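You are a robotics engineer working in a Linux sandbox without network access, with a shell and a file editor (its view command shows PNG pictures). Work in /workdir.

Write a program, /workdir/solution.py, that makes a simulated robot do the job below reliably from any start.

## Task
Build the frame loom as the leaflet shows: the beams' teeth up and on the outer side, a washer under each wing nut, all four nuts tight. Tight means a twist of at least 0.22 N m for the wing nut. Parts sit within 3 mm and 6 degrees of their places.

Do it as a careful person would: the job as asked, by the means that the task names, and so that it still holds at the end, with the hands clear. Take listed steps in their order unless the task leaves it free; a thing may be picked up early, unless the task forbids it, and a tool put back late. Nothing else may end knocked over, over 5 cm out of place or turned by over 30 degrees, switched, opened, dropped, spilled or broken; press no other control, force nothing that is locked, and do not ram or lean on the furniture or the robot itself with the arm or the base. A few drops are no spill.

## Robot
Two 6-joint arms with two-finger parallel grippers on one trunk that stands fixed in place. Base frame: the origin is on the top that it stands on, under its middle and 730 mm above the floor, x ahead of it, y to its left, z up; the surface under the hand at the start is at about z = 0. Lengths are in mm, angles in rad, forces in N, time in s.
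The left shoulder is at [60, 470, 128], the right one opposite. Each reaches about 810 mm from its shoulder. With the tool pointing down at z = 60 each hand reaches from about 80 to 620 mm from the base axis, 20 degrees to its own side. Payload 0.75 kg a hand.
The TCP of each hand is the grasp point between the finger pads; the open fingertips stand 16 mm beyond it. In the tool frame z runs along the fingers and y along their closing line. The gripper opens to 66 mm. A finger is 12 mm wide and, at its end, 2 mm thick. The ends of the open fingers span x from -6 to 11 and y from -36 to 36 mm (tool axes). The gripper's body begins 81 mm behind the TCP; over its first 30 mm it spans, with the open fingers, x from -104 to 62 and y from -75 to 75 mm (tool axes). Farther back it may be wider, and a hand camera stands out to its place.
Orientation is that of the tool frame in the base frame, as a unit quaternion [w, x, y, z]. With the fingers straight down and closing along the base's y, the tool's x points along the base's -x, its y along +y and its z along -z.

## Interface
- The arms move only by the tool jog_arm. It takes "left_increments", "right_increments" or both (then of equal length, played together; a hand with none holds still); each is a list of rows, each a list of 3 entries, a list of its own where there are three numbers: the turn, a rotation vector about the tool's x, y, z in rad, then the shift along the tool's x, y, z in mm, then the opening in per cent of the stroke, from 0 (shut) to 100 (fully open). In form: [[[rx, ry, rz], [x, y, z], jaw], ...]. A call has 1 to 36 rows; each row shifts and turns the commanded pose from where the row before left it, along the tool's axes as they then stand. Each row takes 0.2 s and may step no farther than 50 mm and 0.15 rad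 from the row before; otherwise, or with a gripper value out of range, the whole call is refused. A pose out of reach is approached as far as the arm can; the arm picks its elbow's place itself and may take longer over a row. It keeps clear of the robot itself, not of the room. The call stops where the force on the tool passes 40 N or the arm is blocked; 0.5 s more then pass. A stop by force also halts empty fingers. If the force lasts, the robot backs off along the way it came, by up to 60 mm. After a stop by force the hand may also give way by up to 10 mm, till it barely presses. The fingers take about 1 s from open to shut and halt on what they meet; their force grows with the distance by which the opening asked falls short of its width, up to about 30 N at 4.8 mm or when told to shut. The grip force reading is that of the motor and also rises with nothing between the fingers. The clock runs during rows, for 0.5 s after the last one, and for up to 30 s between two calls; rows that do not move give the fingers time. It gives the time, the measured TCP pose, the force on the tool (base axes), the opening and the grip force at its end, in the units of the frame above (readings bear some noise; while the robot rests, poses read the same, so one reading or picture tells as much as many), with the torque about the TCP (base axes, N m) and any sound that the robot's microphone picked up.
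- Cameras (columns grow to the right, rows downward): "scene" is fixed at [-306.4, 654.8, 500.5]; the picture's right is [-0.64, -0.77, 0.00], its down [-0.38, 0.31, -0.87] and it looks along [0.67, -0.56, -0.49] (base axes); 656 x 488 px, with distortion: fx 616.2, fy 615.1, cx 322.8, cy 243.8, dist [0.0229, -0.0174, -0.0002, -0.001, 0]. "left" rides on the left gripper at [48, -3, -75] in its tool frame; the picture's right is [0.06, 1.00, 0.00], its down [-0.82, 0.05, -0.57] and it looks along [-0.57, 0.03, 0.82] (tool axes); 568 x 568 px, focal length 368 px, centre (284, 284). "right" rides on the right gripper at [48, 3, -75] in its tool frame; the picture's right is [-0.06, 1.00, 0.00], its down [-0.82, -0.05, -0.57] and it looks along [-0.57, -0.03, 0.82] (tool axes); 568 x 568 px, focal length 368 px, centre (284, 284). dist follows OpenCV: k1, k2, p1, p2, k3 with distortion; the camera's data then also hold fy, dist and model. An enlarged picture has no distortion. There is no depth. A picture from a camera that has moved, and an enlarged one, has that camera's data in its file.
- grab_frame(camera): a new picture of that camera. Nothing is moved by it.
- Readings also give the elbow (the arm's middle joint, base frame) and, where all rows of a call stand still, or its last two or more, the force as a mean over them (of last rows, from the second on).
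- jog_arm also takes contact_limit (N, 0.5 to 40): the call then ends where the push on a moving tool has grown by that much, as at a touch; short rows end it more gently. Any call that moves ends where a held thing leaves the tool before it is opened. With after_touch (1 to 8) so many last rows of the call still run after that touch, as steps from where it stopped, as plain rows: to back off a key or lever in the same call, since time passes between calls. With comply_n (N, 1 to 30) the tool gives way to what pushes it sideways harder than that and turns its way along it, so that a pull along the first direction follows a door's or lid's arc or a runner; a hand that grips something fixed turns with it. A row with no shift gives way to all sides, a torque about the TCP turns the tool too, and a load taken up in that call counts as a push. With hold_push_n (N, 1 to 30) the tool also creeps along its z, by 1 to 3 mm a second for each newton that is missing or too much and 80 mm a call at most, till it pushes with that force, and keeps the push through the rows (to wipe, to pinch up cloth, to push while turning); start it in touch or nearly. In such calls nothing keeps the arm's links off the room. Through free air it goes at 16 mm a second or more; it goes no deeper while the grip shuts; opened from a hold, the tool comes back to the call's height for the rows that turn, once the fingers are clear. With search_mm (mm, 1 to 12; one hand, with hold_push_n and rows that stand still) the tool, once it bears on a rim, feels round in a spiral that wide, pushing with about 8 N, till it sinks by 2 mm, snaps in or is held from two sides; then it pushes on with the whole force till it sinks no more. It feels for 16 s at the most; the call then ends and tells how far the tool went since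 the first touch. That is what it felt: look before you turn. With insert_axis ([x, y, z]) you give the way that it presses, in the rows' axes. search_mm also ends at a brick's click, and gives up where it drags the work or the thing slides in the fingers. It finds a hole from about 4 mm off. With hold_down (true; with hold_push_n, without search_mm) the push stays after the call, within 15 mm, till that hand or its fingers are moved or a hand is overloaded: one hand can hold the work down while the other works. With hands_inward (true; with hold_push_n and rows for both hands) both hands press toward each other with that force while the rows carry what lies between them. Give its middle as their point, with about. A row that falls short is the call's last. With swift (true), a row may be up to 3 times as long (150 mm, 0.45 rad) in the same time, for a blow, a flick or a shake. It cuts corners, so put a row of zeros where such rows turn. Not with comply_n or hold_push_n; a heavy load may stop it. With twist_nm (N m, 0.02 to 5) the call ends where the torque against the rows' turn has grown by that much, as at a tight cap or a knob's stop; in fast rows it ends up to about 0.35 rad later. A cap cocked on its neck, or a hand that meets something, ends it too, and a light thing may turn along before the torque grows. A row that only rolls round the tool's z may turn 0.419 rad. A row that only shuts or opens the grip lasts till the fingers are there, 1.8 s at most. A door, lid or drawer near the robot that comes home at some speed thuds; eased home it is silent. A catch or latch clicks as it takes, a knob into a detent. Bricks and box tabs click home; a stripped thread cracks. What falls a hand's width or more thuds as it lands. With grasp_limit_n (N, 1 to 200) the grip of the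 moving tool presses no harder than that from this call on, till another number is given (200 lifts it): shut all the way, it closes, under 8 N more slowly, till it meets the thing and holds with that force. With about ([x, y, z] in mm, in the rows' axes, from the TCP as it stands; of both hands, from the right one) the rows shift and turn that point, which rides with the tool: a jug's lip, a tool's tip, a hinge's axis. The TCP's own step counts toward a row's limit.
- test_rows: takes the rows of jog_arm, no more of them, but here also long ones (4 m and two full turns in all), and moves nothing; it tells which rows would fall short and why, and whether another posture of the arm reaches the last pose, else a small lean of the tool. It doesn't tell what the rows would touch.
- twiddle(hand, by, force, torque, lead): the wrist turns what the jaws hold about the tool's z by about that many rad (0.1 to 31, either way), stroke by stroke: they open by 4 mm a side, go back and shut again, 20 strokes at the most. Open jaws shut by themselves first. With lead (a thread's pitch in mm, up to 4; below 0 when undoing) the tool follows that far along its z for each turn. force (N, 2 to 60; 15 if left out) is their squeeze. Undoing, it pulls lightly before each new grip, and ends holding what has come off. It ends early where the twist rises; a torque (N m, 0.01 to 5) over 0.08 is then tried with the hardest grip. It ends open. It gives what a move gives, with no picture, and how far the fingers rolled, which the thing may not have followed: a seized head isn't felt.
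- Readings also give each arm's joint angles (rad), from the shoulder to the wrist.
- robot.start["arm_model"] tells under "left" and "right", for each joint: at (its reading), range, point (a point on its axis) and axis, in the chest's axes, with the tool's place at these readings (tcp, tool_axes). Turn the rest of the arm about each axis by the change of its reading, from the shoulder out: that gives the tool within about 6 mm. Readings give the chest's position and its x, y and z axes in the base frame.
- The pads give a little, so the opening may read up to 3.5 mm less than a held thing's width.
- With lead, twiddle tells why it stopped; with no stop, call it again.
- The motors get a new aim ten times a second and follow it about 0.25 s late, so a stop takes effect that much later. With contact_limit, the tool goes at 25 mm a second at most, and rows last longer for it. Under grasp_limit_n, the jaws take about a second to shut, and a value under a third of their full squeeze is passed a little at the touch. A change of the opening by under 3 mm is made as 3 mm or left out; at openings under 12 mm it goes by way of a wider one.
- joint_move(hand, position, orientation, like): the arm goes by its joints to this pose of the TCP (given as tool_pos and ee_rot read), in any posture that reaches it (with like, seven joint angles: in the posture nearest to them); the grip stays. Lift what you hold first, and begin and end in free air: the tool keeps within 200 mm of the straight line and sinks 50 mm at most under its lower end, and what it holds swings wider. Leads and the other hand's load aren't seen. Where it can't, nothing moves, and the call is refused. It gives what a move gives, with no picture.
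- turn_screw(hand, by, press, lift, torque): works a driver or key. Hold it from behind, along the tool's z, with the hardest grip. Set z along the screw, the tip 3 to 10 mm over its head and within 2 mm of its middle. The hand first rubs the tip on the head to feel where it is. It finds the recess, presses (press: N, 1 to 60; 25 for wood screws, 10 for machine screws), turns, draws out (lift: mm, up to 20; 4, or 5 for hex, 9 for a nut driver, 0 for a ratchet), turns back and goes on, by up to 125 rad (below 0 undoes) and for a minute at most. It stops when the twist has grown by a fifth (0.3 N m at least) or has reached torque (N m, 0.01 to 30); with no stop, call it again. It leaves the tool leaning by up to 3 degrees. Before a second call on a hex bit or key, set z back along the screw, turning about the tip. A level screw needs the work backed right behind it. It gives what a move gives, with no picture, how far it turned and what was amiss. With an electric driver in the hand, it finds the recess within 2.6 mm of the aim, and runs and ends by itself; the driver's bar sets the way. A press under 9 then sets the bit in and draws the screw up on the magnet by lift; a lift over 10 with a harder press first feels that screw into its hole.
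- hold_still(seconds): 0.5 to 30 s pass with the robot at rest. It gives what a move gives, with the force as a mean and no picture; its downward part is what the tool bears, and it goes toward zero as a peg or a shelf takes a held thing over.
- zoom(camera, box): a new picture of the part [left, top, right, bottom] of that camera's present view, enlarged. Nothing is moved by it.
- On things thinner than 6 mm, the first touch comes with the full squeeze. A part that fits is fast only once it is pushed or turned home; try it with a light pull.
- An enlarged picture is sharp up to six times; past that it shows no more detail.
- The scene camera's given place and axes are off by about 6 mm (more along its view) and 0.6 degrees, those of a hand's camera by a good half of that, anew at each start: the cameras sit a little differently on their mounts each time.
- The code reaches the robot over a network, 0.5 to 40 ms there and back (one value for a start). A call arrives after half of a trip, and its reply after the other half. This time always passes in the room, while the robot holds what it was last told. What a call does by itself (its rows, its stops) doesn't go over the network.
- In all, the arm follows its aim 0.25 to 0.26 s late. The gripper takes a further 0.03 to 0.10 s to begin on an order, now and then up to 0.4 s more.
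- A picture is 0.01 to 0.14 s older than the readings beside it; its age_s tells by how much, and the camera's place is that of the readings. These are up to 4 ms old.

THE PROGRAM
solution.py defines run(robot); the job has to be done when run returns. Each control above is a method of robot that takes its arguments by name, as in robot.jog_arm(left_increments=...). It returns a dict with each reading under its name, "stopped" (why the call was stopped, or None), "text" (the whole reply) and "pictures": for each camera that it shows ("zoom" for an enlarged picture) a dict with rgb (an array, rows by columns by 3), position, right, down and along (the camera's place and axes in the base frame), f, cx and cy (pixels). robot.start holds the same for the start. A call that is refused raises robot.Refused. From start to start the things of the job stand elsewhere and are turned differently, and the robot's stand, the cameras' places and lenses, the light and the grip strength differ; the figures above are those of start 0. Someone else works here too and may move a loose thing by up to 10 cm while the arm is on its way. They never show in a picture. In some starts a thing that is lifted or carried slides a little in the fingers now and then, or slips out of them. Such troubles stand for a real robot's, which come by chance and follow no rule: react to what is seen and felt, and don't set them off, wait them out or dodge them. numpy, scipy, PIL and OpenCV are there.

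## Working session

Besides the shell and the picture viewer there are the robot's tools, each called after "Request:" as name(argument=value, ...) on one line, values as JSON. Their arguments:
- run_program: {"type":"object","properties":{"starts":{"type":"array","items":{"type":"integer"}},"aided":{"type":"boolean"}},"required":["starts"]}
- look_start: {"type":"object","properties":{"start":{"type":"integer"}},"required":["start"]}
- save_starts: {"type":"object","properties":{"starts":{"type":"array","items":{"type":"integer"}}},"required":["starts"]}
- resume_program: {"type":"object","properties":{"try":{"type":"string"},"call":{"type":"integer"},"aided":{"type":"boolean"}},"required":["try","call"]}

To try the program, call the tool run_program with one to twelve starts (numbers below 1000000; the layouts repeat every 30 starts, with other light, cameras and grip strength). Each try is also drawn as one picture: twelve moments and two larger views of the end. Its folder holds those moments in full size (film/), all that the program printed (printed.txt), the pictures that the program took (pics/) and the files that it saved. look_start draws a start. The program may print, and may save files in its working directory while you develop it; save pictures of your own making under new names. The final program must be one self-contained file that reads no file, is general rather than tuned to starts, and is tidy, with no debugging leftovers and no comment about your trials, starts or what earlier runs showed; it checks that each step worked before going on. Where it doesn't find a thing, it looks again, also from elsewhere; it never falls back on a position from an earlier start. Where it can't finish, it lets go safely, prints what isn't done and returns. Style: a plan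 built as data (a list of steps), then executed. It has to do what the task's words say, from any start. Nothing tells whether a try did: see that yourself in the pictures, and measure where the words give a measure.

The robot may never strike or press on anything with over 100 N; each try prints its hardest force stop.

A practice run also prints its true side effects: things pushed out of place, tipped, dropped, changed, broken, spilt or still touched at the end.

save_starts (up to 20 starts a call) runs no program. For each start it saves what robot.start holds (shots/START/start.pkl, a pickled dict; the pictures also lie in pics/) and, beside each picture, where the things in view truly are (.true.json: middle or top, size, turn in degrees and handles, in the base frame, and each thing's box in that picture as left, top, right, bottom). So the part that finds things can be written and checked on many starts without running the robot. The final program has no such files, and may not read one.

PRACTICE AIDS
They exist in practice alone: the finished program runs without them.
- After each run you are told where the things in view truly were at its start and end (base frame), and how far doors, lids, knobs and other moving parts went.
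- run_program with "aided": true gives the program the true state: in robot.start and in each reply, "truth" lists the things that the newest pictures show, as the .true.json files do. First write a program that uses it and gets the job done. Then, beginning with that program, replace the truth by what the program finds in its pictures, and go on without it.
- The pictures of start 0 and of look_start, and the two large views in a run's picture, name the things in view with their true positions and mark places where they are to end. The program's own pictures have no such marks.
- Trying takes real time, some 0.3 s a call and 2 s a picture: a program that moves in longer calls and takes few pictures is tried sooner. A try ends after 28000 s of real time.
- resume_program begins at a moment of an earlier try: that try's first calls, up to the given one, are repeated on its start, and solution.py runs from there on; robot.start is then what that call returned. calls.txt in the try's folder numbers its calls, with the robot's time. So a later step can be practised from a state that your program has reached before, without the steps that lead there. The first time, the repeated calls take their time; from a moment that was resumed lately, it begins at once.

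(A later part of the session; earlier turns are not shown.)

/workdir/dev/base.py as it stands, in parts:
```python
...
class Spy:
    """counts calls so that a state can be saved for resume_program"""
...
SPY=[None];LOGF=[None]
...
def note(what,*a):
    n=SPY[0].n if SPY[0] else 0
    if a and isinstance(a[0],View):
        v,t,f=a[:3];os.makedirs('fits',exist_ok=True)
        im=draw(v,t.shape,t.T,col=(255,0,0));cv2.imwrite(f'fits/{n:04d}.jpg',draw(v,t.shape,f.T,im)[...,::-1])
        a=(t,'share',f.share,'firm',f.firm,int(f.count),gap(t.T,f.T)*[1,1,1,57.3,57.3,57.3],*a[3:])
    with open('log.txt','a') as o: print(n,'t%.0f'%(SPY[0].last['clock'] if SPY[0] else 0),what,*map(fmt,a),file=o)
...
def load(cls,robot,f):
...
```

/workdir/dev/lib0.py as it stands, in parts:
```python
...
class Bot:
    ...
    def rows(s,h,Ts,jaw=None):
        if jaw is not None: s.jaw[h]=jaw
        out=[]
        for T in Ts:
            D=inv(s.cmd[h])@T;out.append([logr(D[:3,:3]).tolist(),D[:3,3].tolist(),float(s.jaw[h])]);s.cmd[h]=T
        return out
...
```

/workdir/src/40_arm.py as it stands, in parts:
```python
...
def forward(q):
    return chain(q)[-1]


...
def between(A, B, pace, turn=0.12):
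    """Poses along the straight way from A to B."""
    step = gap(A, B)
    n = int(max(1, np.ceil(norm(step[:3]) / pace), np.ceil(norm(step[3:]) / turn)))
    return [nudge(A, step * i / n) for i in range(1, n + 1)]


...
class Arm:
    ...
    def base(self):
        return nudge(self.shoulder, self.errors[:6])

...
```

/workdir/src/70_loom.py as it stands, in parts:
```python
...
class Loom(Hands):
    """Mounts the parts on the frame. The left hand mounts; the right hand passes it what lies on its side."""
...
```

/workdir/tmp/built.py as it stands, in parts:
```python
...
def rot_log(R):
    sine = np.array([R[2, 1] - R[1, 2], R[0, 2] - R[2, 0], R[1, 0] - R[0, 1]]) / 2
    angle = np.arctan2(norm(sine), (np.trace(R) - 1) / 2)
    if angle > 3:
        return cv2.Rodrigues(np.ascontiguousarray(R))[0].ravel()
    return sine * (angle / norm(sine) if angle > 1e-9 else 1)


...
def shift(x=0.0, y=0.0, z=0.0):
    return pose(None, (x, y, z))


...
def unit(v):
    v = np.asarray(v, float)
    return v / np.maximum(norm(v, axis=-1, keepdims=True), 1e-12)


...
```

```bash
cd /workdir; cat dev/base.py; cat dev/x020.py; ls runs | grep -E "^03[4-9]"; cat runs/038_start48/printed.txt | cut -c1-200 | head -60
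```

```text
import sys,os,pickle,time,glob,json
for _f in sorted(glob.glob('/workdir/src/[1-8]*.py')): exec(compile(open(_f).read(),_f,'exec'))
np.set_printoptions(precision=2,suppress=True,linewidth=160)
def draw(v,s,T,im=None,col=(0,255,0),k=1):
    im=cv2.resize(v.rgb,None,fx=k,fy=k,interpolation=cv2.INTER_CUBIC) if im is None else im
    eye=apply(inv(T),v.T[:3,3]);X,o,m=s.outline(eye);X=X[m];m=~s.hides(eye,X+.2*o[m],s.owner[m][:,None]!=np.arange(len(s.stuffs)),-.1);at,d=v.pixels(apply(T,X[m]))
    for u in np.round((at[d>5]+.5)*k-.5).astype(int):
        if 0<=u[0]<im.shape[1] and 0<=u[1]<im.shape[0]: im[u[1],u[0]]=col
    return im
def sheet(ims,cols,f,size=None):
    from PIL import Image
    ims=[cv2.resize(i,(size,size),interpolation=cv2.INTER_AREA) if size else i for i in ims]
    while len(ims)%cols: ims.append(0*ims[0])
    Image.fromarray(np.vstack([np.hstack(ims[i:i+cols]) for i in range(0,len(ims),cols)])).save(f,quality=90)
def loadviews(run,tag,arm):
    out=[]
    for d in pickle.load(open(f'/workdir/runs/{run}/views.pkl','rb')):
        if d['tag']==tag and d['side']==arm.side:
            v=View(dict(rgb=cv2.imdecode(d['rgb'],1),f=d['f'],cx=d['c'][0]+.5,cy=d['c'][1]+.5),arm.grey);v.q=d['q'];v.opening=d['opening'];out.append(arm.place(v))
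    return out
class Spy:
    """counts calls so that a state can be saved for resume_program"""
    def __init__(s,r): s.r=r;s.n=0;s.start=r.start;s.Refused=r.Refused;s.last=r.start;s.truth=[]
    def __getattr__(s,k):
        if k.startswith('__'): raise AttributeError(k)
        f=getattr(s.r,k)
        def g(*a,**o):
            s.n+=1;x=f(*a,**o)
            if 'clock' in x: s.last=x
            s.reply=x;s.truth=x.get('truth',s.truth)
            return x
        return g
SPY=[None];LOGF=[None]
def fmt(x):
    if isinstance(x,np.ndarray) and x.shape==(4,4): return '(%.1f %.1f %.1f|%.1f %.1f %.1f)'%(*x[:3,3],*deg(rot_log(x[:3,:3])))
    if isinstance(x,np.ndarray): return '['+' '.join('%.2f'%v for v in x.ravel())+']'
    if isinstance(x,(float,np.floating)): return '%.2f'%x
    if isinstance(x,Thing): return x.kind.name
    return str(x)
def note(what,*a):
    n=SPY[0].n if SPY[0] else 0
    if a and isinstance(a[0],View):
        v,t,f=a[:3];os.makedirs('fits',exist_ok=True)
        im=draw(v,t.shape,t.T,col=(255,0,0));cv2.imwrite(f'fits/{n:04d}.jpg',draw(v,t.shape,f.T,im)[...,::-1])
        a=(t,'share',f.share,'firm',f.firm,int(f.count),gap(t.T,f.T)*[1,1,1,57.3,57.3,57.3],*a[3:])
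    with open('log.txt','a') as o: print(n,'t%.0f'%(SPY[0].last['clock'] if SPY[0] else 0),what,*map(fmt,a),file=o)
def truth_of(thing,T):
    tr=getattr(SPY[0],'truth',None)
    tr=tr.get('things') if isinstance(tr,dict) else tr
    if not tr: return ''
    m=apply(T,thing.shape.middle);w=thing.kind.name.split()[-1]
    c=[t for t in tr if w in t.get('name','')]
    if not c: return 'no truth'
    P=lambda t:np.array(t['centre'])
    t=min(c,key=lambda t:norm(P(t)-m));return 'TRUE off '+fmt(P(t)-m)+' tilt %s'%t.get('tilt')
ALLK=KINDS+[LEAFLET,STAND]
def save(job,name):
    th=job.things;A=list(job.arms)
    ref=lambda x:None if x is None else ('arm',A.index(x)) if x in A else ('thing',th.index(x))
    d=dict(n=SPY[0].n,things=[(ALLK.index(t.kind),ref(t.parent),{k:v for k,v in vars(t).items() if k not in('kind','shape','parent','tried')}) for t in th],
      arms=[({k:v for k,v in vars(a).items() if k not in('robot','held')},ref(a.held)) for a in A],
      sights=[(ref(s.arm),ref(s.thing),s.q,s.seen,s.weight) for s in job.sights if s.thing is None or s.thing in th],
      job={k:v for k,v in vars(job).items() if k not in('things','sights','left','right','arms','robot')})
    pickle.dump(d,open(f'state_{name}.pkl','wb'));note('SAVED',name,'cpu %.0f rss %.0f'%(time.process_time(),__import__('resource').getrusage(0).ru_maxrss/1e3))
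def load(cls,robot,f):
    d=pickle.load(open(f,'rb'));job=cls.__new__(cls);job.robot=robot;robot.n=d['n'];vars(job).update(d['job'])
    A=job.left,job.right=job.arms=tuple(Arm.__new__(Arm) for _ in range(2));th=job.things=[Thing(ALLK[k],np.eye(4)) for k,_,_ in d['things']]
    de=lambda r:None if r is None else (A if r[0]=='arm' else th)[r[1]]
    for t,(_,p,v) in zip(th,d['things']): vars(t).update(v);t.parent=de(p)
    for a,(v,h) in zip(A,d['arms']): vars(a).update(v);a.held=de(h);a.robot=robot
    job.sights=[]
    for a,t,q,seen,w in d['sights']:
        s=Sight.__new__(Sight);s.arm,s.thing,s.q,s.seen,s.weight=de(a),de(t),q,seen,w;job.sights.append(s)
    return job
exec(open('/workdir/dev/base.py').read())
def run(robot):
    robot=SPY[0]=Spy(robot);job=load(Loom,robot,'/workdir/runs/018_start1/state_rolled.pkl');L=job.left;F=job.frame
    nut=L.held
    def tip(): return apply(inv(F.T)@L.T,(0,0,16))-[*BOLTS[0],0]
    def state(tag):
        r=robot.last
        note(tag,'tip',tip(),'q5',deg(L.q[5]),'lag',deg(L.aim-L.q)[5],'F',np.array(r['left_force']),'Mz',r['left_torque'][2],'open',L.opening,r['stopped'] or '',r.get('sound') or '')
    def centre():
        e=F.T[:3,:3]@(np.array([0,0,42.5])-tip())
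        if norm(e)>.7: L.creep(shift(*e)@L.T,TIP);L.settle()
    L.settle();L.grip(42);L.held=None;nut.attach(F,nut.T)
    for i in range(17):
        L.roll(-np.pi);centre()
        if i>8:
            v=L.look(apply(nut.T,nut.shape.tips),30);job.locate_frame(L,v);job.fit(nut,v,nut.T,spread_of(1,1,1,20),4);note('NUT',nut.local)
            save(job,'s%d'%i)
        L.grip(0);state('gripped')
        if i<9: L.roll(np.pi)
        else:
            for k in range(9):
                L.roll(np.pi/9,.12);state('turn')
                if 'crack' in robot.last['text']: print(robot.last['text'])
        state('stroke');L.grip(42)
        if deg(L.aim-L.q)[5]>9: break
034_start40
034_start41
034_start42
034_start43
034_start44
034_start45
034_start46
034_start47
034_start48
034_start49
034_start50
034_start51
036_start44
036_start48
037_start48
038_start48
039_start42
039_start45
039_start48
039_start51
039_start52
039_start53
039_start54
039_start55
[(0.6, np.float64(0.1959528369882137), -3)] None [0.991, 0.698, 0.0, 0.033, 0.003, 2.0, 0.993] [343.7, -35.9, 359.6] []
[(0.6, np.float64(0.1959528369882137), 3), (0.6, np.float64(0.1959528369882137), 3), (0.6, np.float64(0.1959528369882137), 3), (0.85, np.float64(0.1959528369882137), 0), (0.75, 0.6, 0)] None [1.002, 0
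[(0.6, 1.0, 0)] None [1.002, 0.613, 0.0, 1.0, 0.0, 1.892, 0.995] [302.5, -91.0, 139.9] []
[(0.7, np.float64(0.1959528369882137), 0)] None [0.997, 0.661, 0.0, 0.258, 0.003, 1.874, 1.004] [351.5, -18.1, 321.9] []
[(0.6, np.float64(0.1959528369882137), 2)] None [0.997, 0.606, 0.0, 0.197, 0.002, 1.897, 1.002] [343.1, -32.5, 368.4] []
[(0.3, np.float64(0.1959528369882137), 0), (0.3, np.float64(0.1959528369882137), -3)] None [0.991, 0.187, 0.0, 0.426, 0.007, 1.785, 1.0] [290.2, -116.4, 510.3] []
[(0.6, np.float64(0.1959528369882137), -3)] None [1.004, 0.476, 0.0, 0.431, 0.003, 1.782, 1.002] [335.6, -36.0, 372.7] []
[(0.6, np.float64(0.1959528369882137), 20), (0.6, np.float64(0.1959528369882137), 20), (0.6, np.float64(0.1959528369882137), 20), (0.85, np.float64(0.1959528369882137), 20)] None [1.004, 0.541, 0.0, 0
[(0.75, 0.6, 0)] None [1.005, 0.384, 0.0, 0.859, 0.002, 1.758, 0.997] [316.9, -64.6, 282.3] []
[(0.7, np.float64(0.1959528369882137), 0)] None [0.997, 0.185, 0.0, 0.74, 0.005, 1.639, 0.997] [310.6, -81.2, 424.9] []
[(0.6, np.float64(0.1959528369882137), 2)] None [0.991, 0.094, 0.0, 0.703, 0.005, 1.658, 0.997] [293.7, -111.2, 476.5] []
[(0.3, np.float64(0.1959528369882137), 0), (0.3, np.float64(0.1959528369882137), -3)] None [1.0, -0.248, 0.0, 0.733, -0.003, 1.653, 1.0] [218.8, -223.8, 591.1] []
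[(0.6, np.float64(0.1959528369882137), -3)] None [1.007, 0.03, 0.0, 0.799, 0.003, 1.609, 1.002] [283.1, -115.4, 476.8] []
[(0.6, np.float64(0.1959528369882137), 80), (0.6, np.float64(0.1959528369882137), 80), (0.6, np.float64(0.1959528369882137), 80), (0.8, np.float64(0.1959528369882137), 80)] None [1.005, 0.278, 0.0, 0.
[(0.75, 0.6, 0)] None [1.007, -0.031, 0.0, 1.302, 0.002, 1.525, 0.995] [276.4, -128.1, 330.7] []
```

```bash
cd /workdir; head -30 runs/039_start48/log.txt | cut -c1-250; echo; head -30 runs/040_start48/log.txt | cut -c1-250; head -12 runs/040_start48/calls.txt | cut -c1-300
```

```text
93 t144 SAVED 0 cpu 9 rss 200
93 t144 STEP
93 t144 travel right (368.6 -141.0 74.8|10.5 179.7 0.0) room 14.00 1
96 t155 fit washer share 0.82 firm 0.74 221 [0.40 1.21 -0.18 0.10 0.54 0.00]
99 t158   creep [0.10 0.27 -8.63 0.04 0.10 -0.19] -> [0.43 -0.81 0.18 -0.01 -0.15 0.19] lag [0.13 -0.40 -0.04 0.14 -0.15 0.10] [0.00 1.00 1.00 1.00 -1.00 1.00]
100 t160   creep [0.43 -0.81 -3.82 -0.01 -0.15 0.19] -> [0.63 -0.51 -0.03 -0.13 -0.17 0.03] lag [0.18 -0.40 -0.03 -0.38 -0.17 -0.22] [0.00 1.00 1.00 -1.00 -1.00 -1.00]
101 t161   creep [0.63 -0.51 -2.03 -0.13 -0.17 0.03] -> [-1.34 0.66 0.50 0.22 0.37 -0.02] lag [0.16 -0.46 -0.03 0.10 -0.02 0.05] [0.00 1.00 1.00 -1.00 -1.00 1.00]
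101 t161 ALIGN 1.49 -0.50
101 t161 grip error (-1.3 -0.4 0.5|0.2 -0.4 -0.0)
102 t162 opening 16.80 18
102 t162 travel right (171.6 -15.1 77.9|120.7 -124.2 9.7) room 14.00 1
104 t166 CHAOS washer (171.0 -21.3 67.6|-9.2 0.0 -1.9)
108 t170 SAVED 1 cpu 10 rss 200
108 t170 travel right (205.4 -82.9 260.5|150.5 -76.6 26.5) room 14.00 1
111 t172 doubt wing nut 0.59 0.56 0.71
113 t172 found washer (179.9 -5.9 -1.0|-0.5 0.4 106.5) 0.88 0.80 119 False [8.18 14.80 -2.36] TRUE off [-1.95 3.85 1.16] tilt 0
113 t172 STEP
113 t172 travel right (260.0 -470.0 230.0|0.0 180.0 0.0) room 14.00 1
114 t178 travel left (180.9 -4.7 59.3|155.8 66.9 -27.2) room 14.00 1
117 t184 fit washer share 0.81 firm 0.75 193 [-1.72 -1.04 0.08 -0.26 0.10 -0.00]
120 t188   creep [-0.16 1.96 -8.42 0.24 -0.00 0.27] -> [-0.19 0.81 -0.58 0.07 -0.06 -0.10] lag [0.22 -0.34 -0.39 0.04 0.16 -0.19] [0.00 1.00 1.00 -1.00 -1.00 1.00]
121 t190   creep [-0.19 0.81 -4.58 0.07 -0.06 -0.10] -> [0.06 0.34 -3.19 0.22 -0.11 -0.13] lag [0.19 0.02 -0.36 0.14 -0.04 -0.07] [0.00 1.00 1.00 -1.00 -1.00 1.00]
122 t191   creep [0.06 0.34 -5.19 0.22 -0.11 -0.13] -> [0.07 0.26 -5.21 0.26 -0.21 -0.13] lag [0.13 0.58 -0.27 0.20 -0.50 0.14] [0.00 1.00 1.00 -1.00 -1.00 1.00]
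122 t191 ALIGN 0.27 5.21
122 t191 grip error (-1.9 0.1 -4.8|-0.1 -0.3 -0.1)
123 t192 opening 15.60 18
123 t192 travel left (164.4 -39.3 80.0|-31.0 164.7 3.4) room 14.00 3
126 t199 CHAOS washer (163.9 -40.6 61.7|-8.2 2.8 -98.7)
130 t203 SAVED 2 cpu 11 rss 200
130 t203 travel left (260.0 470.0 230.0|0.0 180.0 0.0) room 14.00 1

5 t8 TROUBLE survey the right arm does not get to its place 
7 t11 TROUBLE survey stopped in row 5 (right hand): the arm was blocked; the commanded pose is now the measured one 
9 t13 TROUBLE survey the hand fell short in row 2 (row 2: joint 3, 5 at its end (1 is at the shoulder); short by 32.0 mm and 0.14 rad) 
11 t14 TROUBLE survey the hand fell short in row 1 (row 1: joint 3, 5 at its end (1 is at the shoulder); short by 28.0 mm and 0.105 rad) 
13 t16 TROUBLE survey the hand fell short in row 1 (row 1: joint 3, 5 at its end (1 is at the shoulder); short by 28.0 mm and 0.105 rad) 
15 t17 TROUBLE survey the hand fell short in row 1 (row 1: joint 3, 5 at its end (1 is at the shoulder); short by 28.0 mm and 0.105 rad) 
17 t19 TROUBLE survey the hand fell short in row 1 (row 1: joint 3, 5 at its end (1 is at the shoulder); short by 28.0 mm and 0.105 rad) 
19 t20 TROUBLE survey the hand fell short in row 1 (row 1: joint 3, 5 at its end (1 is at the shoulder); short by 28.0 mm and 0.105 rad) 
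21 t22 TROUBLE survey the hand fell short in row 1 (row 1: joint 3, 5 at its end (1 is at the shoulder); short by 29.0 mm and 0.105 rad) 
23 t23 TROUBLE survey the hand fell short in row 1 (row 1: joint 3, 5 at its end (1 is at the shoulder); short by 19.0 mm and 0.087 rad) 
25 t25 TROUBLE survey the hand fell short in row 1 (row 1: joint 3, 5 at its end (1 is at the shoulder); short by 28.0 mm and 0.105 rad) 
27 t26 TROUBLE survey the hand fell short in row 1 (row 1: joint 3, 5 at its end (1 is at the shoulder); short by 28.0 mm and 0.105 rad) 
29 t28 TROUBLE survey the hand fell short in row 1 (row 1: joint 3, 5 at its end (1 is at the shoulder); short by 28.0 mm and 0.105 rad) 
31 t29 TROUBLE survey the hand fell short in row 1 (row 1: joint 3, 5 at its end (1 is at the shoulder); short by 28.0 mm and 0.105 rad) 
33 t31 TROUBLE survey the hand fell short in row 1 (row 1: joint 3, 5 at its end (1 is at the shoulder); short by 28.0 mm and 0.105 rad) 
35 t32 TROUBLE survey the hand fell short in row 1 (row 1: joint 3, 5 at its end (1 is at the shoulder); short by 29.0 mm and 0.105 rad) 
37 t34 TROUBLE survey the hand fell short in row 1 (row 1: joint 3, 5 at its end (1 is at the shoulder); short by 29.0 mm and 0.105 rad) 
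39 t35 TROUBLE survey the hand fell short in row 1 (row 1: joint 3, 5 at its end (1 is at the shoulder); short by 28.0 mm and 0.105 rad) 
41 t37 TROUBLE survey the hand fell short in row 1 (row 1: joint 3, 5 at its end (1 is at the shoulder); short by 28.0 mm and 0.105 rad) 
43 t38 TROUBLE survey the hand fell short in row 1 (row 1: joint 3, 5 at its end (1 is at the shoulder); short by 19.0 mm and 0.087 rad) 
43 t38 SAVED 0 cpu 0 rss 72
1 1.4 s joint_move
2 2.9 s jog_arm
3 4.0 s jog_arm
4 5.8 s jog_arm
5 8.2 s joint_move
6 8.9 s joint_move
7 10.9 s jog_arm
8 11.7 s joint_move
9 12.6 s jog_arm
10 13.3 s joint_move
11 14.1 s jog_arm
12 14.8 s joint_move
```

```bash
cd /workdir; ls runs/038_start48 runs/037_start48 runs/036_start48 shots | head -80; cat runs/038_start48/printed.txt | cut -c1-400 | head -3; for r in 036 037; do echo == $r; cat runs/${r}_start48/printed.txt | cut -c1-260 | head -30; done; cat runs/038_start48/calls.txt | head -5
```

```text
runs/036_start48:
calls.txt
film
film.png
pics
printed.txt
solution.py

runs/037_start48:
calls.txt
film
film.png
pics
printed.txt
solution.py

runs/038_start48:
calls.txt
film
film.png
pics
printed.txt
solution.py

shots:
0
1
10
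11
12
13
14
15
16
17
18
19
2
20
21
22
23
24
25
26
27
28
29
3
4
44
48
5
6
7
8
9
[(0.6, np.float64(0.1959528369882137), -3)] None [0.991, 0.698, 0.0, 0.033, 0.003, 2.0, 0.993] [343.7, -35.9, 359.6] []
[(0.6, np.float64(0.1959528369882137), 3), (0.6, np.float64(0.1959528369882137), 3), (0.6, np.float64(0.1959528369882137), 3), (0.85, np.float64(0.1959528369882137), 0), (0.75, 0.6, 0)] None [1.002, 0.75, 0.0, 0.621, 0.002, 1.883, 0.997] [339.9, -32.2, 168.0] []
[(0.6, 1.0, 0)] None [1.002, 0.613, 0.0, 1.0, 0.0, 1.892, 0.995] [302.5, -91.0, 139.9] []
== 036
left [-0.48 -0.03  1.5  -0.    1.69 -0.48] [0.48, -0.03, 0.0, 1.497, 0.0, 1.695, 0.476]
clock: 1.4
left_tool_pos: [261.2, 469.3, 228.1]
left_ee_rot: [-0.007, 0.0, 1.0, 0.002]
left_force: [2.1, 0.0, 0.7]
left_torque: [0.02, 0.06, 0.04]
left_opening: 66.0
left_grasp_force: 0.0
left_joint angles: [0.005, -0.515, 0.0, 2.054, -0.003, 1.616, 0.003]
left_elbow: [-35.9, 469.9, 418.1]
right_tool_pos: [351.7, -20.2, 193.8]
right_ee_rot: [-0.011, -0.005, 1.0, -0.016]
right_force: [-0.6, -1.1, -1.1]
right_torque: [0.04, -0.01, 0.0]
right_opening: 66.0
right_grasp_force: 0.1
right_joint angles: [0.995, 0.963, 0.0, 0.112, 0.002, 2.107, 0.984]
right_elbow: [213.0, -234.8, 250.0]
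chest position: [-0.1, 0.0, 128.0]
chest axes: [[1.0, 0.0001, 0.0], [-0.0001, 1.0, 0.0], [0.0, 0.0, 1.0]]
lag [ 0.42 -0.77  0.15 -0.22 -0.19  0.41] [-1.2   0.7   1.9  -0.23 -0.8   0.  ]
lag rest [ 0.34 -0.61 -0.15 -0.23 -0.05  0.22] [0.005, -0.518, 0.0, 2.059, -0.002, 1.614, 0.002]
bias [ 0.   -0.54 -0.96 -0.14 -0.26 -0.42] [-0.2  -0.1  -1.29 -0.22 -0.31 -0.67]
bias [ 0.21 -0.29 -0.31 -0.15 -0.01  0.25] [ 0.41 -0.61  0.02 -0.07  0.04  0.5 ]
bias [ 0.1  -0.9  -0.71 -0.25  0.02  0.16] [-0.1  -0.36 -1.04 -0.33  0.07  0.41]
bias [ 0.01 -0.41 -0.09  0.1  -0.18 -0.25] [ 0.21 -0.73  0.24  0.18 -0.23 -0.5 ]
right [ 1.    0.92  0.2  -0.    2.07  0.99] [0.995, 0.922, 0.0, 0.187, 0.002, 2.073, 0.984]
clock: 21.2
left_tool_pos: [259.6, 469.2, 234.4]
left_ee_rot: [0.008, 0.002, 1.0, -0.003]
== 037
start None [0.995, 0.922, 0.0, 0.187, 0.002, 2.073, 0.984] [351.4, -20.9, 196.7] [('arm_model', {'left': {'at': [0.47997, -0.03019, 0.0, 1.49819, 0.00017, 1.69402, 0.47735], 'range': [[-3.05433, 3.05433], [-1.81514, 1.22173], [0.0, 0.0], [0.03491, 3.10669], [-
out 0 None [0.995, 0.937, 0.0, 0.185, 0.002, 2.075, 0.984] [352.0, -20.0, 188.1] []
out -3 None [0.995, 0.99, 0.0, 0.037, 0.003, 2.157, 0.984] [349.3, -23.9, 198.9] []
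out 6 None [0.995, 0.949, 0.0, 0.161, 0.002, 2.086, 0.984] [351.8, -20.0, 187.9] []
out -10 None [0.995, 0.993, 0.0, 0.037, 0.002, 2.173, 0.984] [347.8, -26.1, 197.4] []
out 20 None [0.995, 0.962, 0.0, 0.138, 0.002, 2.098, 0.984] [352.0, -20.0, 187.5] []
out -25 None [0.995, 0.997, 0.0, 0.037, 0.002, 2.189, 0.984] [346.1, -28.7, 196.1] []
out 20 None [0.995, 0.997, 0.0, 0.035, 0.002, 2.169, 0.984] [348.1, -25.6, 195.8] []
out -40 None [0.995, 0.997, 0.0, 0.035, 0.002, 2.169, 0.984] [348.1, -25.5, 195.8] []
jm None [0.997, 1.066, 0.0, 0.033, 0.002, 2.178, 0.984] [348.9, -23.9, 158.9] []
jm None [0.506, 0.89, 0.0, 0.035, 0.005, 2.213, 0.508] [506.4, -221.4, 251.2] []
1 1.4 s jog_arm
2 4.0 s jog_arm
3 4.9 s jog_arm
4 6.6 s jog_arm
5 7.7 s jog_arm
```

```bash
cd /workdir; python3 - <<'E'
import pickle,glob,numpy as np
for f in sorted(glob.glob('shots/*/start.pkl'),key=lambda s:int(s.split('/')[1])):
    s=pickle.load(open(f,'rb'))
    print(f.split('/')[1],s['left_joint angles'],s['right_joint angles'],s['right_tool_pos'])
print(s['arm_model']['right'])
E
```

```text
0 [0.901, 0.258, 0.0, 1.283, 0.0, 1.623, 0.895] [0.942, 0.463, 0.0, 0.974, 0.002, 1.73, 0.932] [341.7, -81.4, 210.7]
1 [0.86, 0.04, 0.0, 1.239, 0.002, 1.883, 0.855] [0.941, 0.478, 0.0, 0.852, 0.0, 1.834, 0.932] [341.7, -84.3, 238.9]
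2 [0.887, 0.208, 0.0, 1.162, 0.002, 1.792, 0.881] [1.059, 0.335, 0.0, 0.955, 0.0, 1.873, 1.052] [275.0, -87.2, 274.8]
3 [0.853, -0.047, 0.0, 1.314, 0.002, 1.892, 0.85] [0.97, 0.628, 0.0, 0.689, 0.002, 1.848, 0.963] [347.7, -48.8, 211.3]
4 [0.658, -0.08, 0.0, 1.634, 0.0, 1.609, 0.654] [0.962, 0.567, 0.0, 0.799, 0.002, 1.801, 0.951] [345.8, -59.3, 210.6]
5 [0.667, -0.024, 0.0, 1.428, 0.0, 1.759, 0.663] [1.094, 0.515, 0.0, 0.883, 0.0, 1.766, 1.084] [285.1, -34.1, 211.2]
6 [0.677, 0.0, 0.0, 1.618, 0.002, 1.545, 0.674] [1.077, 0.452, 0.0, 0.798, 0.0, 1.913, 1.068] [280.8, -60.7, 266.9]
7 [0.855, 0.009, 0.0, 1.278, 0.002, 1.874, 0.853] [0.956, 0.546, 0.0, 0.833, 0.0, 1.785, 0.949] [346.1, -63.7, 210.7]
8 [0.744, 0.262, 0.0, 1.281, 0.0, 1.623, 0.738] [0.942, 0.492, 0.0, 0.845, 0.0, 1.829, 0.934] [342.6, -80.3, 234.3]
9 [0.89, 0.211, 0.0, 1.351, 0.002, 1.602, 0.885] [1.075, 0.442, 0.0, 0.813, 0.0, 1.906, 1.066] [280.5, -62.5, 267.3]
10 [0.873, 0.113, 0.0, 1.293, 0.002, 1.758, 0.869] [0.93, 0.398, 0.0, 1.075, 0.002, 1.691, 0.92] [337.6, -96.8, 211.3]
11 [0.897, 0.255, 0.0, 1.183, 0.0, 1.726, 0.894] [0.935, 0.424, 0.0, 1.033, 0.002, 1.707, 0.929] [339.7, -90.1, 211.3]
12 [0.895, 0.23, 0.0, 1.323, 0.0, 1.611, 0.888] [0.901, 0.26, 0.0, 1.185, 0.0, 1.717, 0.892] [326.0, -134.9, 240.4]
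13 [0.717, 0.168, 0.0, 1.41, 0.0, 1.587, 0.712] [0.902, 0.251, 0.0, 1.292, 0.002, 1.62, 0.894] [325.2, -134.0, 211.8]
14 [0.679, 0.016, 0.0, 1.477, 0.0, 1.669, 0.675] [0.976, 0.674, 0.0, 0.609, 0.002, 1.881, 0.969] [349.5, -41.5, 210.3]
15 [0.677, 0.009, 0.0, 1.478, 0.0, 1.676, 0.672] [0.935, 0.419, 0.0, 1.042, 0.002, 1.703, 0.929] [338.7, -91.1, 211.0]
16 [0.646, -0.075, 0.0, 1.274, 0.0, 1.962, 0.644] [0.949, 0.499, 0.0, 0.915, 0.003, 1.752, 0.939] [343.6, -73.4, 210.5]
17 [0.876, 0.143, 0.0, 1.285, 0.0, 1.735, 0.874] [0.948, 0.487, 0.0, 0.932, 0.002, 1.747, 0.937] [342.3, -75.8, 210.7]
18 [0.656, -0.091, 0.0, 1.581, 0.0, 1.672, 0.651] [0.974, 0.635, 0.0, 0.679, 0.002, 1.85, 0.962] [347.5, -46.9, 210.4]
19 [0.894, 0.222, 0.0, 1.337, 0.0, 1.607, 0.887] [1.075, 0.415, 0.0, 0.911, -0.002, 1.834, 1.068] [280.5, -62.7, 251.1]
20 [0.703, 0.11, 0.0, 1.417, 0.002, 1.639, 0.7] [0.942, 0.461, 0.0, 0.974, 0.002, 1.73, 0.932] [341.4, -81.7, 211.1]
21 [0.723, 0.183, 0.0, 1.389, 0.0, 1.592, 0.719] [0.948, 0.49, 0.0, 0.929, 0.002, 1.747, 0.939] [343.5, -75.5, 210.5]
22 [0.88, 0.176, 0.0, 1.196, 0.0, 1.792, 0.876] [0.935, 0.417, 0.0, 1.045, 0.0, 1.702, 0.927] [338.7, -91.6, 211.0]
23 [0.641, -0.148, 0.0, 1.494, 0.0, 1.813, 0.637] [1.115, 0.654, 0.0, 0.646, 0.002, 1.866, 1.105] [286.2, -8.3, 210.2]
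24 [0.857, -0.005, 0.0, 1.379, 0.002, 1.785, 0.855] [0.925, 0.387, 0.0, 0.979, 0.0, 1.796, 0.918] [335.8, -104.0, 244.7]
25 [0.869, 0.086, 0.0, 1.363, 0.002, 1.714, 0.866] [0.888, 0.195, 0.0, 1.265, 0.002, 1.703, 0.88] [318.9, -151.2, 244.4]
26 [0.564, -0.016, 0.0, 1.494, -0.002, 1.682, 0.56] [0.941, 0.449, 0.0, 0.993, 0.002, 1.721, 0.932] [341.2, -84.6, 210.9]
27 [0.864, 0.042, 0.0, 1.429, 0.0, 1.689, 0.859] [0.93, 0.426, 0.0, 0.913, 0.002, 1.824, 0.922] [338.7, -96.5, 245.9]
28 [0.885, 0.178, 0.0, 1.269, 0.0, 1.716, 0.878] [1.052, 0.262, 0.0, 1.086, 0.003, 1.813, 1.042] [269.8, -101.4, 268.8]
29 [0.878, 0.157, 0.0, 1.208, 0.002, 1.799, 0.874] [0.89, 0.195, 0.0, 1.3, 0.002, 1.669, 0.883] [319.0, -149.9, 233.9]
44 [0.653, -0.068, 0.0, 1.342, 0.0, 1.885, 0.649] [1.089, 0.557, 0.0, 0.656, 0.002, 1.951, 1.079] [285.1, -39.7, 256.3]
48 [0.48, -0.03, 0.0, 1.497, 0.0, 1.695, 0.476] [0.995, 0.922, 0.0, 0.187, 0.002, 2.073, 0.984] [351.4, -20.9, 196.7]
{'at': [0.99484, 0.92084, 0.0, 0.18692, 0.00227, 2.07415, 0.98402], 'range': [[-3.05433, 3.05433], [-1.81514, 1.22173], [0.0, 0.0], [0.03491, 3.10669], [-3.05433, 3.05433], [-1.8326, 2.19911], [-3.05433, 3.05433]], 'point': [[60.0, -470.0, -48.0], [60.0, -470.0, 0.0], [60.0, -470.0, 0.0], [209.7, -239.5, 134.2], [307.2, -89.4, 223.5], [355.9, -14.4, 268.2], [353.4, -17.8, 163.5]], 'axis': [[0.0, 0.0, 1.0], [-0.8387, 0.5447, 0.0], [0.0, 0.0, 0.0], [-0.8387, 0.5447, 0.0], [0.4873, 0.7503, 0.4467], [-0.8392, 0.5438, 0.002], [-0.0236, -0.0328, -0.9992]], 'slides': [False, False, False, False, False, False, False], 'tcp': [351.3, -20.9, 68.6], 'tool_axes': [[-0.9997, -0.0107, 0.0232], [-0.0115, 0.9994, -0.0325], [-0.0228, -0.0327, -0.9992]]}
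```

```bash
cd /workdir; cat > dev/x021.py <<'E'
exec(open('/workdir/dev/base.py').read())
def run(robot):
    robot=SPY[0]=Spy(robot);job=Loom(robot);a=job.right
    def rows_to(poses):
        last=forward(a.q);rows=[]
        for T in poses:
            for part in between(last,T,49,0.148):
                s=inv(last)@part;rows.append([rot_log(s[:3,:3]).tolist(),s[:3,3].tolist(),100]);last=part
        r=robot.jog_arm(right_increments=rows);a.note(r)
        return r['right_joint angles'],r['right_tool_pos'],r['stopped'],[k for k in r if 'reach' in k]
    def P(lean,out):
        q=np.r_[a.q[0],lean,KINK,0,1.9,a.q[5]];T=forward(q);w=T[:3,3]-HAND*T[:3,2]
        return shift(*out*unit(w))@T
    for var in [(6,3,0.07),(6,3,0.07),(6,3,0.07),(12,6,0.07),(12,6,0.07),(12,6,0.07),(3,2,.07),(3,2,.07),(3,2,.07),(6,3,.04),(6,3,.04)]:
        out,inn,d=var
        for k in range(3):
            r=rows_to([P(0.8,0),P(0.8,4),P(0.8,4),P(0.73,1),P(0.66,-2),P(0.6,-4)])
            if a.elbow<0.15: break
        print('stuck?',r)
        r=rows_to([P(0.6,out)]*3+[P(0.6+d*i,out-inn*i) for i in (1,2,3,4)])
        print('   ',var,r)
E
cp dev/x021.py solution.py
```

```text
(no output)
```

Request:
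run_program(starts=[48])

```text
start 48: the program ran to its end; ended at 45 s after 41 calls; force stops 0; side effects: none; picture: runs/041_start48/film.png
truly, at the start (base frame, mm): loom frame middle [397.0, 94.0, 23.0], turned -98.0 degrees; warp beam middle [343.0, 337.0, 12.0], turned -97.0 degrees; warp beam middle [490.0, 397.0, 12.0], turned 179.0 degrees; washer middle [277.0, -125.0, 17.0], turned 84.0 degrees; washer middle [321.0, -130.0, 17.0], turned 84.0 degrees; washer middle [365.0, -135.0, 17.0], turned 84.0 degrees; washer middle [409.0, -139.0, 17.0], turned 84.0 degrees; heddle block middle [163.0, -26.0, 20.0], turned -22.0 degrees; heddle block middle [228.0, 25.0, 20.0], turned -176.0 degrees; heddle bar middle [313.0, 472.0, 12.0], turned 75.0 degrees; lease stick middle [205.0, 189.0, 5.0], turned -4.0 degrees; wing nut middle [571.0, -198.0, 7.0], turned -62.0 degrees; wing nut middle [197.0, 93.0, 16.0], turned -140.0 degrees; wing nut middle [447.0, -288.0, 7.0], turned -35.0 degrees; wing nut middle [529.0, -274.0, 7.0], turned -30.0 degrees; parts board middle [339.0, -164.0, 8.0], turned -96.0 degrees
truly, at the end (base frame, mm): loom frame middle [397.0, 94.0, 23.0], turned -98.0 degrees; warp beam middle [343.0, 337.0, 12.0], turned -97.0 degrees; warp beam middle [490.0, 397.0, 12.0], turned 179.0 degrees; washer middle [277.0, -125.0, 17.0], turned 84.0 degrees; washer middle [321.0, -130.0, 17.0], turned 84.0 degrees; washer middle [365.0, -135.0, 17.0], turned 84.0 degrees; washer middle [409.0, -139.0, 17.0], turned 84.0 degrees; heddle block middle [163.0, -26.0, 20.0], turned -22.0 degrees; heddle block middle [228.0, 25.0, 20.0], turned -176.0 degrees; heddle bar middle [313.0, 472.0, 12.0], turned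 75.0 degrees; lease stick middle [205.0, 189.0, 5.0], turned -4.0 degrees; wing nut middle [571.0, -198.0, 7.0], turned -62.0 degrees; wing nut middle [197.0, 93.0, 16.0], turned -140.0 degrees; parts board middle [339.0, -164.0, 8.0], turned -96.0 degrees; leaflet middle [633.0, 113.0, 133.0], turned -89.0 degrees
 0.002, 1.925, 0.986], [349.7, -24.4, 344.4], None, ['right hand out of reach, approached as far as the arm can'])
stuck? ([0.998, 0.857, 0.0, 0.098, 0.0, 1.955, 0.988], [361.5, -2.0, 258.6], None, ['right hand out of reach, approached as far as the arm can'])
    (12, 6, 0.07) ([0.997, 0.717, 0.0, 0.175, 0.0, 1.904, 0.986], [355.5, -14.2, 316.1], None, ['right hand out of reach, approached as far as the arm can'])
stuck? ([0.998, 0.829, 0.0, 0.124, 0.002, 1.937, 0.988], [360.8, -3.1, 267.0], None, ['right hand out of reach, approached as far as the arm can'])
    (12, 6, 0.07) ([0.997, 0.74, 0.0, 0.206, 0.0, 1.904, 0.986], [356.8, -10.8, 293.9], None, ['right hand out of reach, approached as far as the arm can'])
stuck? ([0.998, 0.777, 0.0, 0.248, 0.002, 1.876, 0.986], [361.4, -1.8, 262.4], None, ['right hand out of reach, approached as far as the arm can'])
    (12, 6, 0.07) ([0.997, 0.705, 0.0, 0.257, -0.002, 1.869, 0.986], [357.2, -10.9, 299.9], None, ['right hand out of reach, approached as far as the arm can'])
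stuck? ([0.998, 0.761, 0.0, 0.312, 0.003, 1.84, 0.986], [362.2, 0.4, 253.2], None, ['right hand out of reach, approached as far as the arm can'])
    (3, 2, 0.07) ([0.993, 0.595, 0.0, 0.251, 0.0, 1.878, 0.986], [345.5, -31.6, 359.7], None, ['right hand out of reach, approached as far as the arm can'])
stuck? ([0.998, 0.777, 0.0, 0.248, 0.002, 1.876, 0.986], [361.0, -1.7, 262.5], None, ['right hand out of reach, approached as far as the arm can'])
    (3, 2, 0.07) ([1.0, 0.742, 0.0, 0.461, -0.002, 1.759, 0.984], [364.0, 3.1, 220.5], None, [])
stuck? ([0.998, 0.805, 0.0, 0.202, 0.0, 1.897, 0.986], [362.2, -0.5, 259.2], None, ['right hand out of reach, approached as far as the arm can'])
    (3, 2, 0.07) ([0.993, 0.576, 0.0, 0.272, 0.002, 1.861, 0.986], [344.8, -32.3, 363.8], None, ['right hand out of reach, approached as far as the arm can'])
stuck? ([0.998, 0.778, 0.0, 0.237, -0.002, 1.878, 0.986], [361.6, -1.9, 264.3], None, ['right hand out of reach, approached as far as the arm can'])
    (6, 3, 0.04) ([0.995, 0.637, 0.0, 0.258, 0.007, 1.871, 0.986], [349.4, -21.2, 335.1], None, ['right hand out of reach, approached as far as the arm can'])
stuck? ([0.998, 0.77, 0.0, 0.255, 0.002, 1.869, 0.986], [361.3, -1.3, 263.8], None, ['right hand out of reach, approached as far as the arm can'])
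    (6, 3, 0.04) ([0.995, 0.648, 0.0, 0.23, -0.002, 1.885, 0.986], [350.7, -22.9, 337.5], None, ['right hand out of reach, approached as far as the arm can'])
```

```bash
cd /workdir; cut -c1-130 runs/041_start48/printed.txt | head -8; cat > dev/x021.py <<'E'
exec(open('/workdir/dev/base.py').read())
def run(robot):
    robot=SPY[0]=Spy(robot);job=Loom(robot);a=job.right
    def go(rows,**o):
        r=robot.jog_arm(right_increments=rows,**o);a.note(r)
        return r['right_joint angles'][1:6:2],r['right_tool_pos'][2],r['stopped'],[v for k,v in r.items() if 'reach' in k]
    def row(down,out,pitch=0):
        T=forward(a.q);w=T[:3,3]-HAND*T[:3,2];u=unit(w);t=unit(u*u[2]-EZ)
        return [[0,0,0],(T[:3,:3].T@(down*t+out*u)).tolist(),100]
    print(go([row(-45,-2)]*3))
    for var in [(45,3),(45,3),(45,3),(45,6),(45,6),(45,6),(45,1.8),(45,1.8),(100,9),(100,9),(100,9)]:
        for k in range(4):
            if a.elbow<0.1: break
            go([row(0,10)]*5)
            r=go([row(-45,-4)]*(1+(a.read[2,3]<280))) if a.read[2,3]<400 else go([row(45,-20)]*3)
        print('stuck?',a.elbow,a.read[2,3])
        print('   out',go([row(0,8)]*2))
        print('   ',var,go([row(var[0],-var[1]),row(var[0]*.3,-12)],swift=var[0]>50))
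E
cp dev/x021.py solution.py
```

```text
stuck? ([0.993, 0.855, 0.0, 0.11, 0.005, 1.941, 0.986], [364.8, -1.7, 256.1], None, ['right hand out of reach, approached as far a
    (6, 3, 0.07) ([0.99, 0.668, 0.0, 0.161, -0.003, 1.92, 0.984], [351.6, -27.1, 344.7], None, ['right hand out of reach, approach
stuck? ([0.995, 0.806, 0.0, 0.187, 0.003, 1.901, 0.984], [363.7, -2.0, 263.2], None, ['right hand out of reach, approached as far 
    (6, 3, 0.07) ([0.993, 0.717, 0.0, 0.079, -0.002, 1.953, 0.986], [351.0, -23.4, 340.3], None, ['right hand out of reach, approa
stuck? ([0.997, 0.799, 0.0, 0.19, 0.003, 1.902, 0.986], [361.5, -2.1, 265.6], None, ['right hand out of reach, approached as far a
    (6, 3, 0.07) ([0.993, 0.681, 0.0, 0.138, 0.002, 1.925, 0.986], [349.7, -24.4, 344.4], None, ['right hand out of reach, approac
stuck? ([0.998, 0.857, 0.0, 0.098, 0.0, 1.955, 0.988], [361.5, -2.0, 258.6], None, ['right hand out of reach, approached as far as
    (12, 6, 0.07) ([0.997, 0.717, 0.0, 0.175, 0.0, 1.904, 0.986], [355.5, -14.2, 316.1], None, ['right hand out of reach, approach
```

Request:
run_program(starts=[48])

```text
start 48: the program ran to its end; ended at 95 s after 111 calls; force stops 0; side effects: none; picture: runs/042_start48/film.png
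truly, at the start (base frame, mm): loom frame middle [397.0, 94.0, 23.0], turned -98.0 degrees; warp beam middle [343.0, 337.0, 12.0], turned -97.0 degrees; warp beam middle [490.0, 397.0, 12.0], turned 179.0 degrees; washer middle [277.0, -125.0, 17.0], turned 84.0 degrees; washer middle [321.0, -130.0, 17.0], turned 84.0 degrees; washer middle [365.0, -135.0, 17.0], turned 84.0 degrees; washer middle [409.0, -139.0, 17.0], turned 84.0 degrees; heddle block middle [163.0, -26.0, 20.0], turned -22.0 degrees; heddle block middle [228.0, 25.0, 20.0], turned -176.0 degrees; heddle bar middle [313.0, 472.0, 12.0], turned 75.0 degrees; lease stick middle [205.0, 189.0, 5.0], turned -4.0 degrees; wing nut middle [571.0, -198.0, 7.0], turned -62.0 degrees; wing nut middle [197.0, 93.0, 16.0], turned -140.0 degrees; wing nut middle [447.0, -288.0, 7.0], turned -35.0 degrees; wing nut middle [529.0, -274.0, 7.0], turned -30.0 degrees; parts board middle [339.0, -164.0, 8.0], turned -96.0 degrees
truly, at the end (base frame, mm): loom frame middle [397.0, 94.0, 23.0], turned -98.0 degrees; warp beam middle [343.0, 337.0, 12.0], turned -97.0 degrees; warp beam middle [490.0, 397.0, 12.0], turned 179.0 degrees; washer middle [277.0, -125.0, 17.0], turned 84.0 degrees; washer middle [321.0, -130.0, 17.0], turned 84.0 degrees; washer middle [365.0, -135.0, 17.0], turned 84.0 degrees; washer middle [409.0, -139.0, 17.0], turned 84.0 degrees; heddle block middle [163.0, -26.0, 20.0], turned -22.0 degrees; heddle block middle [228.0, 25.0, 20.0], turned -176.0 degrees; heddle bar middle [313.0, 472.0, 12.0], turned 75.0 degrees; lease stick middle [205.0, 189.0, 5.0], turned -4.0 degrees; wing nut middle [571.0, -198.0, 7.0], turned -62.0 degrees; wing nut middle [197.0, 93.0, 16.0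], turned -140.0 degrees; wing nut middle [447.0, -288.0, 7.0], turned -35.0 degrees; wing nut middle [529.0, -274.0, 7.0], turned -30.0 degrees; parts board middle [339.0, -164.0, 8.0], turned -96.0 degrees
([0.752, 0.215, 2.204], 277.5, None, ['row 3 (row 3: joint 5 at its end (1 is at the shoulder); short by 45.0 mm and 0.0 rad)'])
stuck? 0.682 370.8
   out ([0.281, 0.686, 2.189], 370.4, None, ['row 1 (row 1: joint 5 at its end (1 is at the shoulder); short by 7.0 mm and 0.0 rad)'])
    (45, 3) ([0.316, 0.813, 2.025], 322.7, None, [])
stuck? 0.728 390.5
   out ([0.197, 0.731, 2.197], 390.5, None, ['row 1 (row 1: joint 5 at its end (1 is at the shoulder); short by 7.0 mm and 0.0 rad)'])
    (45, 3) ([0.232, 0.86, 2.03], 344.8, None, [])
stuck? 0.744 402.6
   out ([0.154, 0.744, 2.194], 403.0, None, ['row 1 (row 1: joint 5 at its end (1 is at the shoulder); short by 8.0 mm and 0.0 rad)'])
    (45, 3) ([0.188, 0.862, 2.033], 361.5, None, [])
stuck? 1.11 292.4
   out ([0.251, 1.005, 1.806], 297.4, None, [])
    (45, 6) ([0.307, 1.101, 1.648], 245.4, None, [])
stuck? 0.6 403.2
   out ([0.243, 0.611, 2.199], 403.0, None, ['row 1 (row 1: joint 5 at its end (1 is at the shoulder); short by 7.0 mm and 0.0 rad)'])
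    (45, 6) ([0.25, 0.808, 2.0], 352.5, None, [])
stuck? 0.525 343.4
   out ([0.569, 0.248, 2.213], 355.2, None, ['row 2 (row 2: joint 5 at its end (1 is at the shoulder); short by 7.0 mm and 0.0 rad)'])
    (45, 6) ([0.504, 0.613, 1.922], 294.6, None, [])
stuck? 0.555 408.3
   out ([0.264, 0.56, 2.199], 408.0, None, ['row 1 (row 1: joint 5 at its end (1 is at the shoulder); short by 7.0 mm and 0.0 rad)'])
    (45, 1.8) ([0.295, 0.707, 2.026], 361.3, None, [])
stuck? 0.375 365.6
   out ([0.504, 0.297, 2.206], 373.0, None, ['row 1 (row 1: joint 5 at its end (1 is at the shoulder); short by 6.0 mm and 0.0 rad)'])
    (45, 1.8) ([0.49, 0.553, 1.972], 317.1, None, [])
stuck? 1.002 286.1
   out ([0.354, 0.876, 1.768], 291.3, None, [])
    (100, 9) ([0.571, 0.897, 1.524], 182.2, None, [])
stuck? 0.412 400.3
   out ([0.372, 0.424, 2.204], 397.9, None, ['row 1 (row 1: joint 5 at its end (1 is at the shoulder); short by 9.0 mm and 0.0 rad)'])
    (100, 9) ([0.515, 0.545, 1.925], 309.0, None, [])
stuck? 0.986 279.3
   out ([0.377, 0.869, 1.737], 283.2, None, [])
    (100, 9) ([0.588, 0.897, 1.491], 173.3, None, [])
```

```bash
cd /workdir; cut -c1-200 runs/042_start48/printed.txt
```

```text
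([0.752, 0.215, 2.204], 277.5, None, ['row 3 (row 3: joint 5 at its end (1 is at the shoulder); short by 45.0 mm and 0.0 rad)'])
stuck? 0.682 370.8
   out ([0.281, 0.686, 2.189], 370.4, None, ['row 1 (row 1: joint 5 at its end (1 is at the shoulder); short by 7.0 mm and 0.0 rad)'])
    (45, 3) ([0.316, 0.813, 2.025], 322.7, None, [])
stuck? 0.728 390.5
   out ([0.197, 0.731, 2.197], 390.5, None, ['row 1 (row 1: joint 5 at its end (1 is at the shoulder); short by 7.0 mm and 0.0 rad)'])
    (45, 3) ([0.232, 0.86, 2.03], 344.8, None, [])
stuck? 0.744 402.6
   out ([0.154, 0.744, 2.194], 403.0, None, ['row 1 (row 1: joint 5 at its end (1 is at the shoulder); short by 8.0 mm and 0.0 rad)'])
    (45, 3) ([0.188, 0.862, 2.033], 361.5, None, [])
stuck? 1.11 292.4
   out ([0.251, 1.005, 1.806], 297.4, None, [])
    (45, 6) ([0.307, 1.101, 1.648], 245.4, None, [])
stuck? 0.6 403.2
   out ([0.243, 0.611, 2.199], 403.0, None, ['row 1 (row 1: joint 5 at its end (1 is at the shoulder); short by 7.0 mm and 0.0 rad)'])
    (45, 6) ([0.25, 0.808, 2.0], 352.5, None, [])
stuck? 0.525 343.4
   out ([0.569, 0.248, 2.213], 355.2, None, ['row 2 (row 2: joint 5 at its end (1 is at the shoulder); short by 7.0 mm and 0.0 rad)'])
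    (45, 6) ([0.504, 0.613, 1.922], 294.6, None, [])
stuck? 0.555 408.3
   out ([0.264, 0.56, 2.199], 408.0, None, ['row 1 (row 1: joint 5 at its end (1 is at the shoulder); short by 7.0 mm and 0.0 rad)'])
    (45, 1.8) ([0.295, 0.707, 2.026], 361.3, None, [])
stuck? 0.375 365.6
   out ([0.504, 0.297, 2.206], 373.0, None, ['row 1 (row 1: joint 5 at its end (1 is at the shoulder); short by 6.0 mm and 0.0 rad)'])
    (45, 1.8) ([0.49, 0.553, 1.972], 317.1, None, [])
stuck? 1.002 286.1
   out ([0.354, 0.876, 1.768], 291.3, None, [])
    (100, 9) ([0.571, 0.897, 1.524], 182.2, None, [])
stuck? 0.412 400.3
   out ([0.372, 0.424, 2.204], 397.9, None, ['row 1 (row 1: joint 5 at its end (1 is at the shoulder); short by 9.0 mm and 0.0 rad)'])
    (100, 9) ([0.515, 0.545, 1.925], 309.0, None, [])
stuck? 0.986 279.3
   out ([0.377, 0.869, 1.737], 283.2, None, [])
    (100, 9) ([0.588, 0.897, 1.491], 173.3, None, [])
```

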